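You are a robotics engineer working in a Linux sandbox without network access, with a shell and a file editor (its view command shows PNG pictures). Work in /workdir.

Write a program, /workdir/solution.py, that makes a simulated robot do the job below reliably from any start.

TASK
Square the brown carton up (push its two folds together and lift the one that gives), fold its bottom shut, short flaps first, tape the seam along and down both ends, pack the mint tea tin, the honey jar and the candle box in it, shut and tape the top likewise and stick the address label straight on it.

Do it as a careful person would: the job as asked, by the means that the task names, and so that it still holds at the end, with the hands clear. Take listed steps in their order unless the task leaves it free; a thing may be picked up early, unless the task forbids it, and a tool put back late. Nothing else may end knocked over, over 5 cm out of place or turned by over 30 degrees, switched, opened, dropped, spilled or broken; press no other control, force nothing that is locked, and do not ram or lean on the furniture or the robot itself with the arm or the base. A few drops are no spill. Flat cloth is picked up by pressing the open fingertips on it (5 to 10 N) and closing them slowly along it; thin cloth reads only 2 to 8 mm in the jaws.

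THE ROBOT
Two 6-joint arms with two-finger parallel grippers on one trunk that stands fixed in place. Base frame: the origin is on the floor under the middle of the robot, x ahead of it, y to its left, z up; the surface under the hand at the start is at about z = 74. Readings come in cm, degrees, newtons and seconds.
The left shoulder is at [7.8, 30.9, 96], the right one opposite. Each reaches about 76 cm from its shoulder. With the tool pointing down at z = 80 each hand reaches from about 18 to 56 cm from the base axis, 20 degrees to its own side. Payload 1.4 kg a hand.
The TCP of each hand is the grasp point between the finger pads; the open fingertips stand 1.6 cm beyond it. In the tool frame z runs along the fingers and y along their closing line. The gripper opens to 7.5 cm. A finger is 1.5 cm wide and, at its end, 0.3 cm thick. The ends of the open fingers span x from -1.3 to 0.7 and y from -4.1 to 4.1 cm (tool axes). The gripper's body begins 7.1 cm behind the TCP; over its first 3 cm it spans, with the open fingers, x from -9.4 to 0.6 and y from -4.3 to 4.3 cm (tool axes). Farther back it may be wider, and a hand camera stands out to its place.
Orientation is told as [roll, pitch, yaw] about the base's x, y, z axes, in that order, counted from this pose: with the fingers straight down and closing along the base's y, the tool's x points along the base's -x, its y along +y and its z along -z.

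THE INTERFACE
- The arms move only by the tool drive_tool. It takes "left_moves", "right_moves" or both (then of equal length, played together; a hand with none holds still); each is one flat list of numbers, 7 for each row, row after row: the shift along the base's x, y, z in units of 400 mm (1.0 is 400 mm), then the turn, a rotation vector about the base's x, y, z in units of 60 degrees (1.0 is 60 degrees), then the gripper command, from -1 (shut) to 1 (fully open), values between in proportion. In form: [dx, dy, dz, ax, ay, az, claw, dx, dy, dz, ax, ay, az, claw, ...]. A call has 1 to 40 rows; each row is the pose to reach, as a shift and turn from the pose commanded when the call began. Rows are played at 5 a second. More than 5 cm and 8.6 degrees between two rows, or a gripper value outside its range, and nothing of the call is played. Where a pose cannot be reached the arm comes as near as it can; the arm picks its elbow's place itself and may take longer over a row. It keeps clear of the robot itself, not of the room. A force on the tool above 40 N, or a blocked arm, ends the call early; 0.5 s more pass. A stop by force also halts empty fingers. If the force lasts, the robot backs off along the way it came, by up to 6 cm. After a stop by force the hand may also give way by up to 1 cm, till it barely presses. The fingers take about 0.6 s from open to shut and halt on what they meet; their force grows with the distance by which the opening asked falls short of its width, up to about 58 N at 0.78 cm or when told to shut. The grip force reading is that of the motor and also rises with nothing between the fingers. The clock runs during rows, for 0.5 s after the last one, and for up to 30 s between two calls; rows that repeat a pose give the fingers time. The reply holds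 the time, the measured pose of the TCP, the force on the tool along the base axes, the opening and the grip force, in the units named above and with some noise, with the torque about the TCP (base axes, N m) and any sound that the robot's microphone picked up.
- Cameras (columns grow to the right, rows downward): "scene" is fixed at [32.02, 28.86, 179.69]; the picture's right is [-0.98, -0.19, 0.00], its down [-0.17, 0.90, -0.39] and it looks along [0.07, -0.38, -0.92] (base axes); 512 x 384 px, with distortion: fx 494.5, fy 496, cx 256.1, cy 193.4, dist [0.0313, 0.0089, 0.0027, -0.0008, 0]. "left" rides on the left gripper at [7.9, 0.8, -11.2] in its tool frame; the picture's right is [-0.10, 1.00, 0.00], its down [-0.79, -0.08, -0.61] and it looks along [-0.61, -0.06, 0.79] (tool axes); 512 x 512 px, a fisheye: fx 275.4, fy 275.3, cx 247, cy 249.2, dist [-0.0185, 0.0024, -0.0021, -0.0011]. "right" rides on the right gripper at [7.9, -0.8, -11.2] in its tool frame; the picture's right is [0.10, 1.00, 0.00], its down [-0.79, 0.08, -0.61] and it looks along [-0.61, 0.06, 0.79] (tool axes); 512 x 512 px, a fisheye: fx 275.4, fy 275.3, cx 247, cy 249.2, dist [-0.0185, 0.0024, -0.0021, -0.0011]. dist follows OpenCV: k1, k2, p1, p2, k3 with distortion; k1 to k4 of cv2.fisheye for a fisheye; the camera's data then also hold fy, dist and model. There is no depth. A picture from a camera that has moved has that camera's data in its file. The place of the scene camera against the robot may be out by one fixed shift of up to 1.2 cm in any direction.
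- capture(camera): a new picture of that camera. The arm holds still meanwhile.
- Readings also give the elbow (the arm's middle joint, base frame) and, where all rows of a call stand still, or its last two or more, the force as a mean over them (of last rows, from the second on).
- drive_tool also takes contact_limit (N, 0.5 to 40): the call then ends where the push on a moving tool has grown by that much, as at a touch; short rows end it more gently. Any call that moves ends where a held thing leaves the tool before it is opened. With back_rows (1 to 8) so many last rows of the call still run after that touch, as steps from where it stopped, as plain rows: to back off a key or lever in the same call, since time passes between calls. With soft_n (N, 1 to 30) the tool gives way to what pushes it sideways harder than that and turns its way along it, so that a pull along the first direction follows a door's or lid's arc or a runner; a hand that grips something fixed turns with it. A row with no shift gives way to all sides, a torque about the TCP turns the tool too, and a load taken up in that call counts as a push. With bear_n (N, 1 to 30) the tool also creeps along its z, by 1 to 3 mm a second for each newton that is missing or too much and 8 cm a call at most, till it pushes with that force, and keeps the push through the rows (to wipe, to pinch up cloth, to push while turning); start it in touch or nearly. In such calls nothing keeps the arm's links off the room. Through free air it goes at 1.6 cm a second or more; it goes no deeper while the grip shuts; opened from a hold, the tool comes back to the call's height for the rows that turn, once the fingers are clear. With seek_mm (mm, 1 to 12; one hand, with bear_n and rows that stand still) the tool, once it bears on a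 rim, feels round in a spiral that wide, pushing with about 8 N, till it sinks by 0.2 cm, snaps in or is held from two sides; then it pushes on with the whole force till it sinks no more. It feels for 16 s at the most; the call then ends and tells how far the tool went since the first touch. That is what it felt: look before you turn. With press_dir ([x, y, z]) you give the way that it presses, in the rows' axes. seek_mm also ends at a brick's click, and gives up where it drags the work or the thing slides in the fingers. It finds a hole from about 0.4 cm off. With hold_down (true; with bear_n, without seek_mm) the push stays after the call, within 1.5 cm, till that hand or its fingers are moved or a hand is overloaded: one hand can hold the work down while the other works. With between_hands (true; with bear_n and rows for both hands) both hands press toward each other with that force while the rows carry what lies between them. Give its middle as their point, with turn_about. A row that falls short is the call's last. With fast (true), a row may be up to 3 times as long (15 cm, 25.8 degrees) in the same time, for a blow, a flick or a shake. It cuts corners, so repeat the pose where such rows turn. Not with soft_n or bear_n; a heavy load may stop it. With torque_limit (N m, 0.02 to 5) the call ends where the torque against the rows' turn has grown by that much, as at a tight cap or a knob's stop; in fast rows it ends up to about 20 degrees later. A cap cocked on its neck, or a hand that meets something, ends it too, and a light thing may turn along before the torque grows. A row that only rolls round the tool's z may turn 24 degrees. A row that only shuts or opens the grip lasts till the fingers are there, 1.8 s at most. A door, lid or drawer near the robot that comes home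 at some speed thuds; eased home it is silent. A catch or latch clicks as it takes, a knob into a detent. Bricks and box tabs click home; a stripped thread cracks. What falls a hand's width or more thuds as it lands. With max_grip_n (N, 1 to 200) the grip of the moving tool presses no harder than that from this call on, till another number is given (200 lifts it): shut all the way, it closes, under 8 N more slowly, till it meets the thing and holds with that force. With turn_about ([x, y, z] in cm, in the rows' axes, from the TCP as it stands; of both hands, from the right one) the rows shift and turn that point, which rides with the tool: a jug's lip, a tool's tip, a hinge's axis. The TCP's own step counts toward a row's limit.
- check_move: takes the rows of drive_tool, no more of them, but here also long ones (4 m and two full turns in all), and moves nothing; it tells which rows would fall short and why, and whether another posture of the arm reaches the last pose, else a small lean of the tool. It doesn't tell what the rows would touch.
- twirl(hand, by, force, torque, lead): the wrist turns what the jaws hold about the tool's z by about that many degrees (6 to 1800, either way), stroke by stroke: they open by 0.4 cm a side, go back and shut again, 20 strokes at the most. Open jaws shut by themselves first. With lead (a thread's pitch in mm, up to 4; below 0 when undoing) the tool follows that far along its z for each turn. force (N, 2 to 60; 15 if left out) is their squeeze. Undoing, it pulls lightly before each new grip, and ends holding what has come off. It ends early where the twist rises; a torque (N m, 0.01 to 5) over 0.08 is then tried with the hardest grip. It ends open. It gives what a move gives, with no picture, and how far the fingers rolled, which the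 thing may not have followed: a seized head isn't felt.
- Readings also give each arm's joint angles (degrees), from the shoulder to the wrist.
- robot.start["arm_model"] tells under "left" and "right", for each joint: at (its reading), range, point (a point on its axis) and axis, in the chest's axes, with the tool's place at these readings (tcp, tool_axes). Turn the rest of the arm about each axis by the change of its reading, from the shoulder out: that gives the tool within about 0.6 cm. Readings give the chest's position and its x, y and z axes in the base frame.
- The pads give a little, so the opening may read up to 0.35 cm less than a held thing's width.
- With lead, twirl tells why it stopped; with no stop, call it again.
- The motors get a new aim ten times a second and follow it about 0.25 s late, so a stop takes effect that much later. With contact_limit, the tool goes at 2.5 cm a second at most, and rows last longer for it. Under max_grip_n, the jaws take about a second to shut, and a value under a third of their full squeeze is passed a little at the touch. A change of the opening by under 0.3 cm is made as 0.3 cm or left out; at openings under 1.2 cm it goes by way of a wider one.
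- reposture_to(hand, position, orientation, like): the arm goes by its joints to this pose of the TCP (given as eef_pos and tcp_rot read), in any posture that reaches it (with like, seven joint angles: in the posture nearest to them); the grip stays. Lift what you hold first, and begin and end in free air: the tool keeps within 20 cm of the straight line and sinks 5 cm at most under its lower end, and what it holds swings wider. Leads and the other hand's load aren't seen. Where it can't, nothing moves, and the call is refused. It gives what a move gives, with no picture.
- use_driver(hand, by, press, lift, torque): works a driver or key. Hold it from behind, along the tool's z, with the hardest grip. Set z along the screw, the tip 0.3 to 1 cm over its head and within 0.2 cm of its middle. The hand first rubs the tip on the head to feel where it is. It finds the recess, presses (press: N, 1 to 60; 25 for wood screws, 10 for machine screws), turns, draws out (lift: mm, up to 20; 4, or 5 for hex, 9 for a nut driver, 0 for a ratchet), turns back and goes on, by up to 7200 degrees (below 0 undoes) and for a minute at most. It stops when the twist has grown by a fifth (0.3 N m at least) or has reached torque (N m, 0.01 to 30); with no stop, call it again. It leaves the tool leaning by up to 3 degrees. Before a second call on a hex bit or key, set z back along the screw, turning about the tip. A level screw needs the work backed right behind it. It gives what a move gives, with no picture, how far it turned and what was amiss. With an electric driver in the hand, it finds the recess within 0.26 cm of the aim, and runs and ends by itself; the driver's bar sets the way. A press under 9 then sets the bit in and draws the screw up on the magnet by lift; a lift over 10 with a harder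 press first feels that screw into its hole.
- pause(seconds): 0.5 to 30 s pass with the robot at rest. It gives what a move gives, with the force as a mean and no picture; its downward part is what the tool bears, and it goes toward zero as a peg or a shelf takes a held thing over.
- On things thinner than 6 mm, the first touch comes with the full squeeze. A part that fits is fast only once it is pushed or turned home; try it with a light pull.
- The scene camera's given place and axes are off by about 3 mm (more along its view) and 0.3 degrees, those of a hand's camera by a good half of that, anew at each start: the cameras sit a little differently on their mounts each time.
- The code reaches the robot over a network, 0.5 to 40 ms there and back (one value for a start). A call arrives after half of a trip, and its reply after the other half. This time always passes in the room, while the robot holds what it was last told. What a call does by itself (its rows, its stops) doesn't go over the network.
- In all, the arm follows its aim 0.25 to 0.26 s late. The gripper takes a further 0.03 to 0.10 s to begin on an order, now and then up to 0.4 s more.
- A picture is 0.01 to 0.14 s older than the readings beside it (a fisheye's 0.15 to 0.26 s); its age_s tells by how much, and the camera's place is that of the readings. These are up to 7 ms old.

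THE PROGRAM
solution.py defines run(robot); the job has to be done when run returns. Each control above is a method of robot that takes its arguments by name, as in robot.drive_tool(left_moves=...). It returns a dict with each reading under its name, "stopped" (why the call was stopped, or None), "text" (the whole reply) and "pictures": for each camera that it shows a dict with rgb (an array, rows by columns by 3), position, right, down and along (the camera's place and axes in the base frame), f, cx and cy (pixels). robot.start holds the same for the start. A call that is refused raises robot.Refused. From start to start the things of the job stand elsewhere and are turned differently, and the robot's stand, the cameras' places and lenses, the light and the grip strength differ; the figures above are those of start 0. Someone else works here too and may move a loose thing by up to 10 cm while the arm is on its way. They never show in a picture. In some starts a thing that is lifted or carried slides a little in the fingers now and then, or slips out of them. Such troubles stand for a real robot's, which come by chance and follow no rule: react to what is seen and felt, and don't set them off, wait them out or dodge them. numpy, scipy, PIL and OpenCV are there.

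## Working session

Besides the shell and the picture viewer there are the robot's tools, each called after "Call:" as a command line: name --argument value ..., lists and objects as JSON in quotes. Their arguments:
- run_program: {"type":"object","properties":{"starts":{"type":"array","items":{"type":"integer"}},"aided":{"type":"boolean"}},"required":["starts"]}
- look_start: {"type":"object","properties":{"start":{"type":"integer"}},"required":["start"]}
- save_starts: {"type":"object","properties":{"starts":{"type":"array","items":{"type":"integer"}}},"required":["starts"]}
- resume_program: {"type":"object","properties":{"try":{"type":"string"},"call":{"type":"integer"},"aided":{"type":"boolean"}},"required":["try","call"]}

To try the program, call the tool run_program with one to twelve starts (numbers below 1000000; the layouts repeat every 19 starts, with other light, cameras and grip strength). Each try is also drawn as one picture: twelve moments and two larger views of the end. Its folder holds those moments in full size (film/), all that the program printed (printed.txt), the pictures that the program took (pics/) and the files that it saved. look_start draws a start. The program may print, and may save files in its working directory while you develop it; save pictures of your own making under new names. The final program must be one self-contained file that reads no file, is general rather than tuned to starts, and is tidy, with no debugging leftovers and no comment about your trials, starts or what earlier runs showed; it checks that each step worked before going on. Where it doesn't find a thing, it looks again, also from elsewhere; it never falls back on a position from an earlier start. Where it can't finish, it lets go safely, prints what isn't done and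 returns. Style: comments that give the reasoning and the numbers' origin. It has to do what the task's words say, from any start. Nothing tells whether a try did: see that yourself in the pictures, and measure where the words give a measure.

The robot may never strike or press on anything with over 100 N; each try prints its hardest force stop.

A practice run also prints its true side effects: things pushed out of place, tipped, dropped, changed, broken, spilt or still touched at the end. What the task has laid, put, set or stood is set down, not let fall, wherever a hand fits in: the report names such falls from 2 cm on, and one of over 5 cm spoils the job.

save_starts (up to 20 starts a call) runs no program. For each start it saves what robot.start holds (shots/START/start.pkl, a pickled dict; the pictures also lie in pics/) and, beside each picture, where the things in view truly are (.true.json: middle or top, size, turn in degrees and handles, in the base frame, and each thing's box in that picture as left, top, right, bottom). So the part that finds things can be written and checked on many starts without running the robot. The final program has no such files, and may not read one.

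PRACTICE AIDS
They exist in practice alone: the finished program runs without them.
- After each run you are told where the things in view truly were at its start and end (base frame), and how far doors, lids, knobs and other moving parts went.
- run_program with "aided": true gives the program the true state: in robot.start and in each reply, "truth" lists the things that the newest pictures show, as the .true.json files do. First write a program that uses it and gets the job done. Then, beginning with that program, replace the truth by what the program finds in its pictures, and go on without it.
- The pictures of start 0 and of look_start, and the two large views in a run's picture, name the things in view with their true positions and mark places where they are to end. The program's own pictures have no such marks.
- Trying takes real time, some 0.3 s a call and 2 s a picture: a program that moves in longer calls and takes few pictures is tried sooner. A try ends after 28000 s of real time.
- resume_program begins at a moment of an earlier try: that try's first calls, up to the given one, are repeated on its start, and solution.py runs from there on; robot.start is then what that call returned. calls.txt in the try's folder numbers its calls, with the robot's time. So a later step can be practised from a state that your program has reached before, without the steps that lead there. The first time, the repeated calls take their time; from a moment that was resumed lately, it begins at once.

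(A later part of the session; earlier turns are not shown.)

View /workdir/v/last154.png

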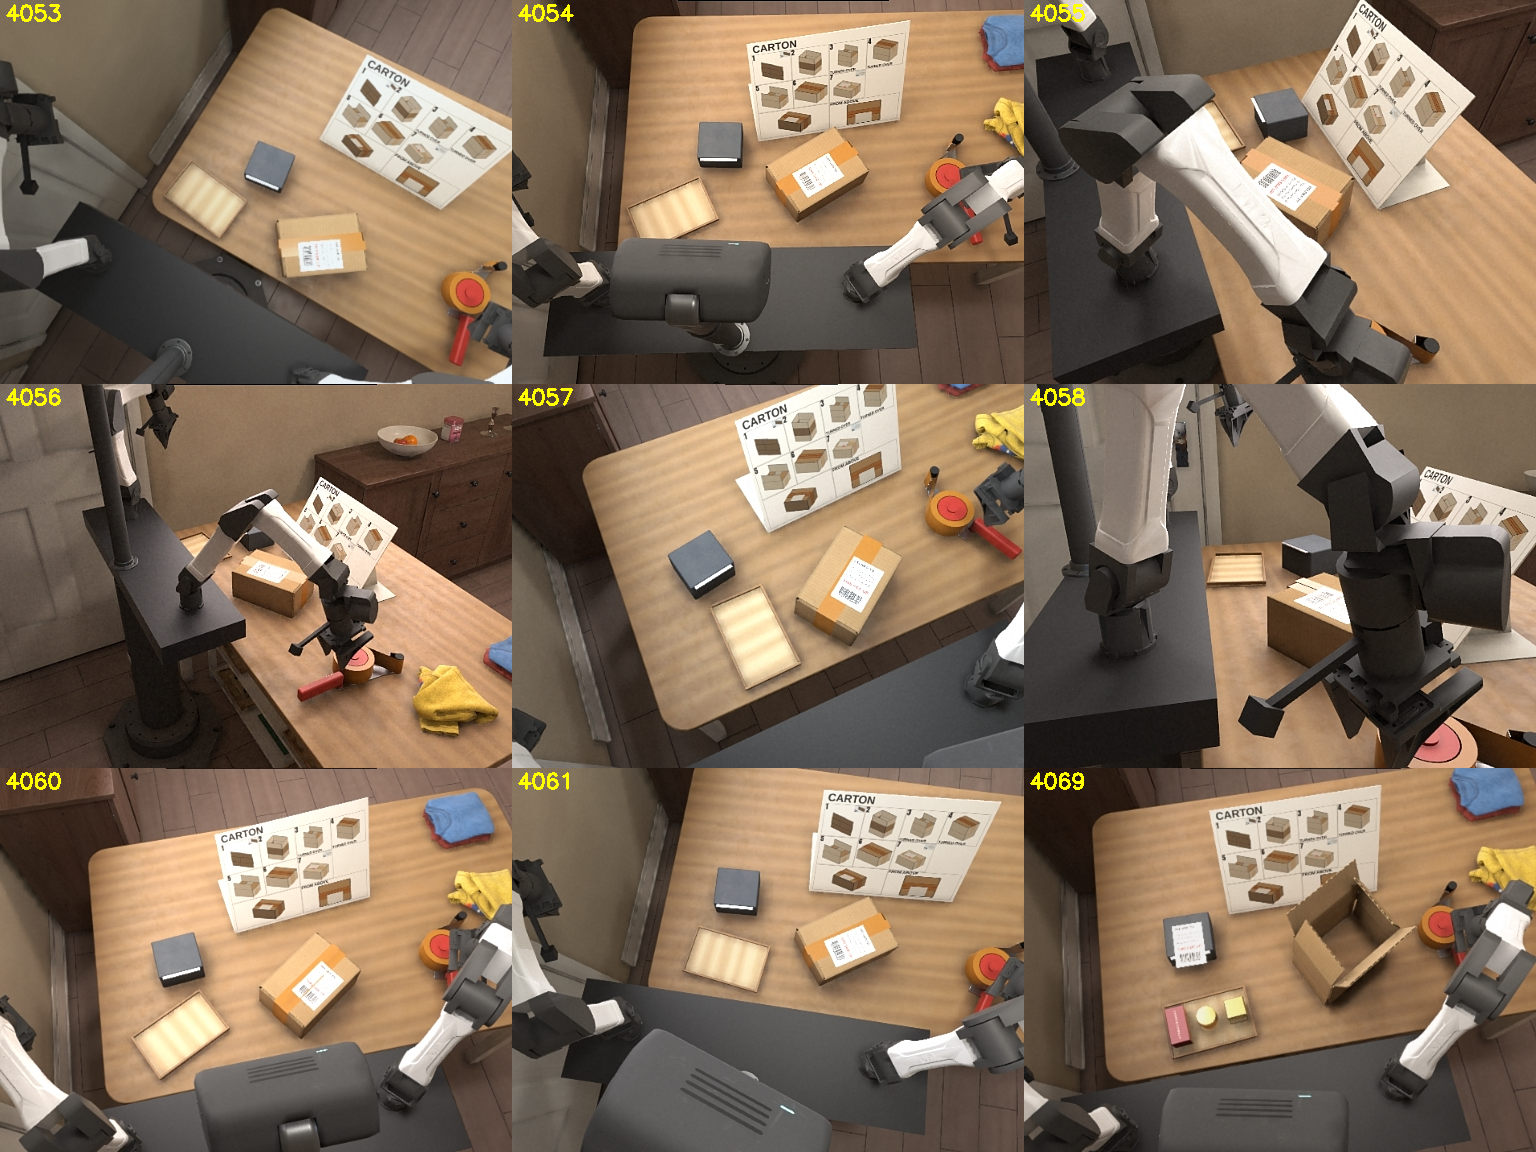

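View /workdir/v/ends154.png

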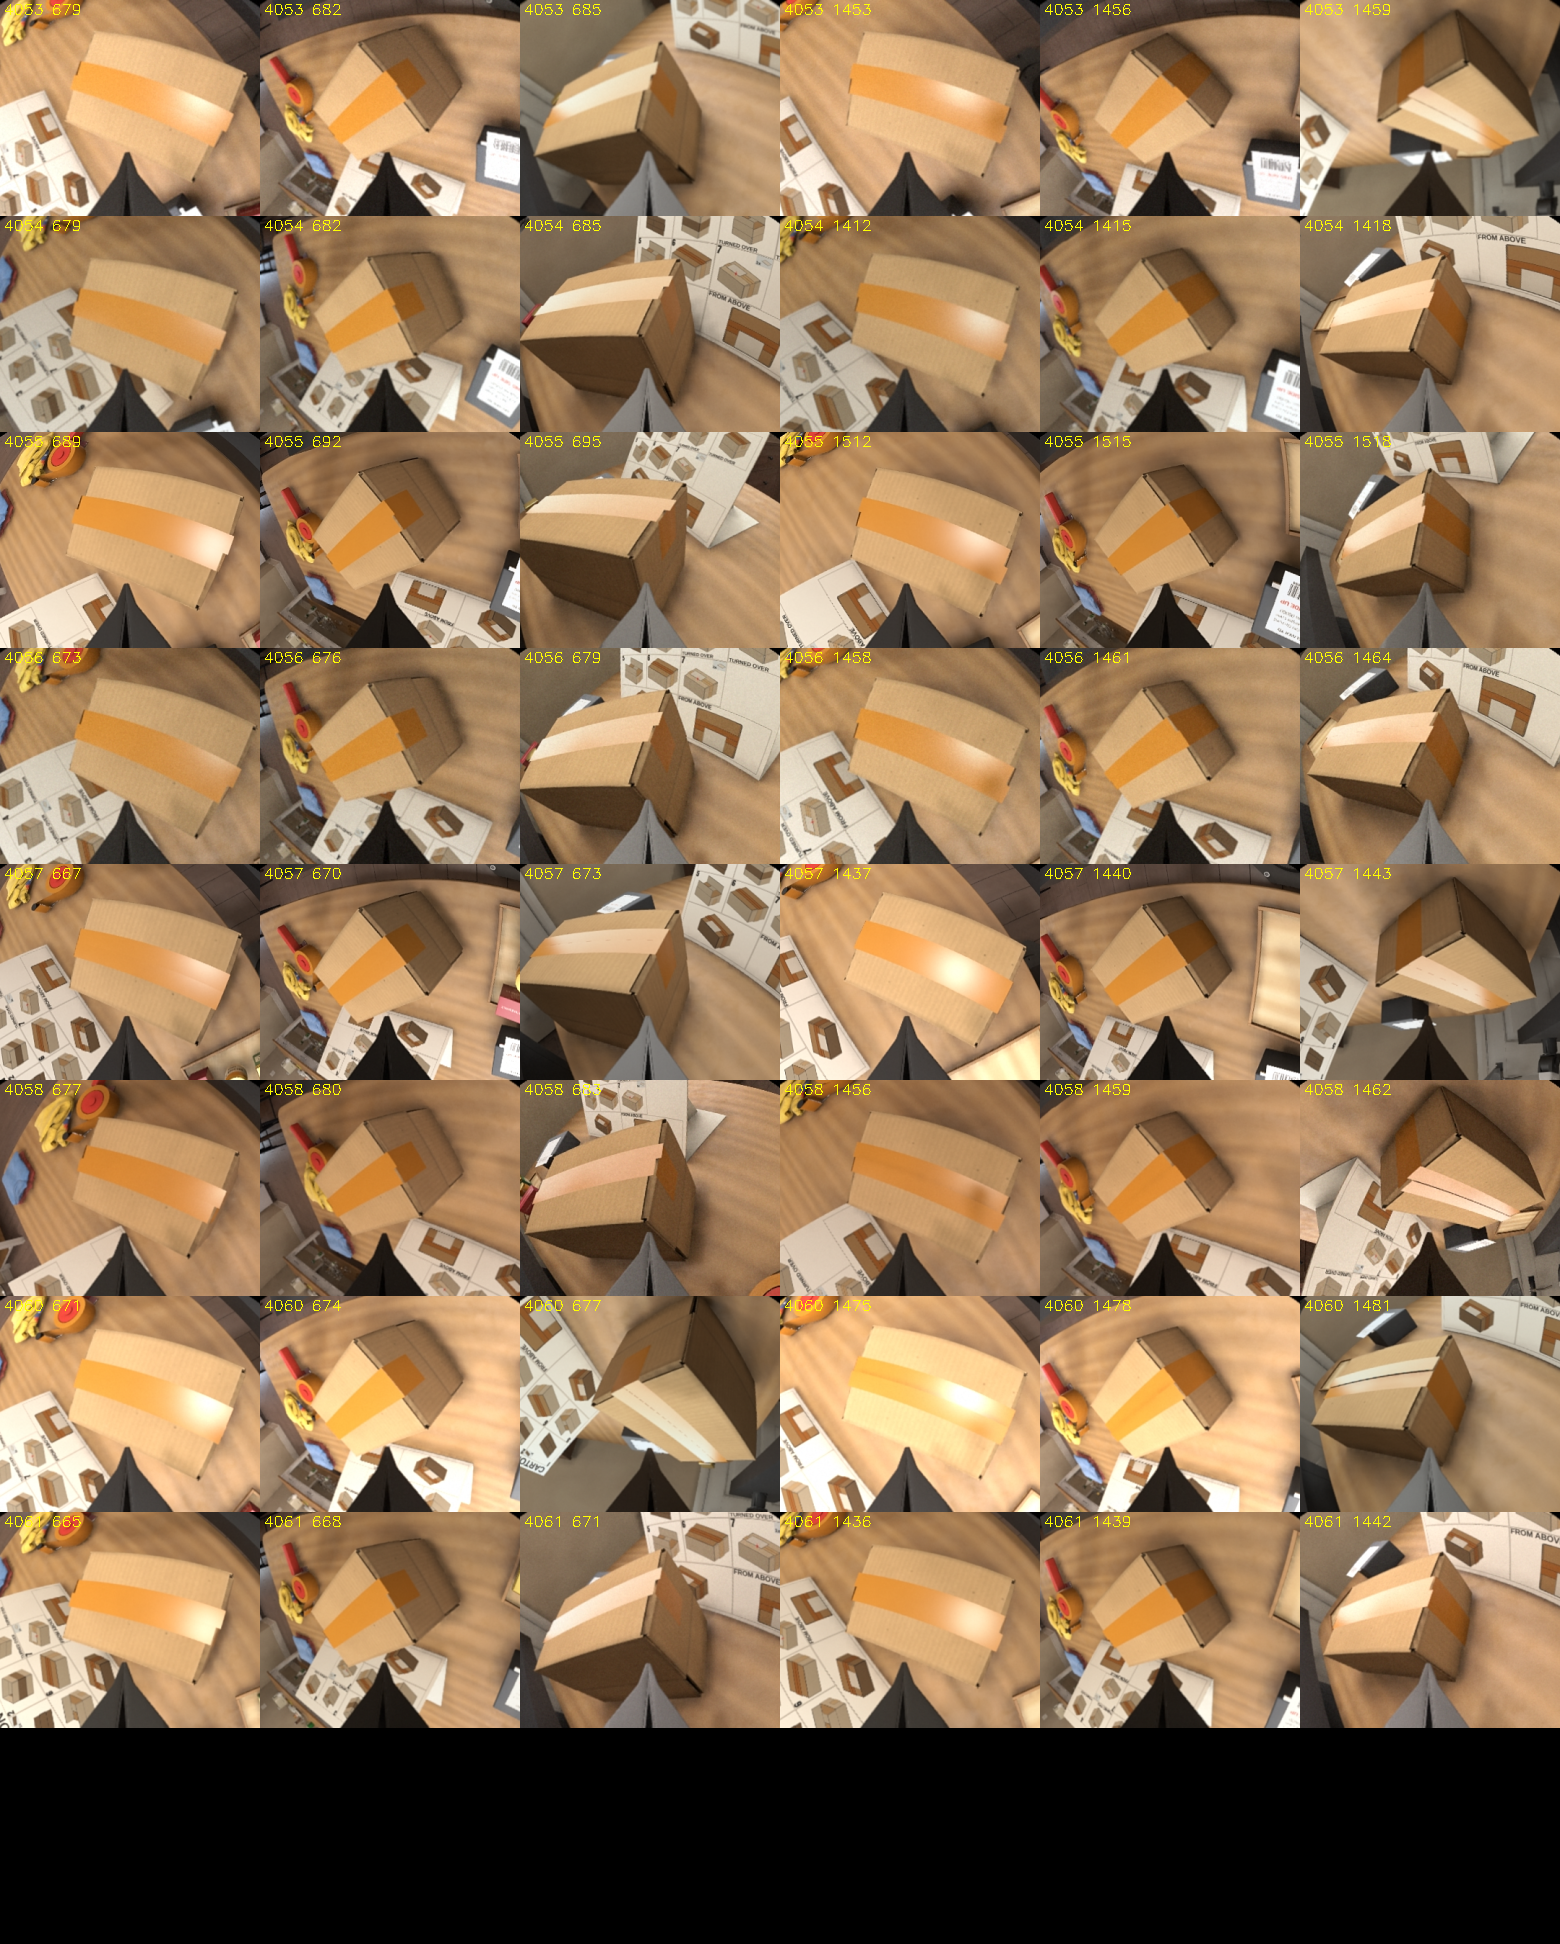

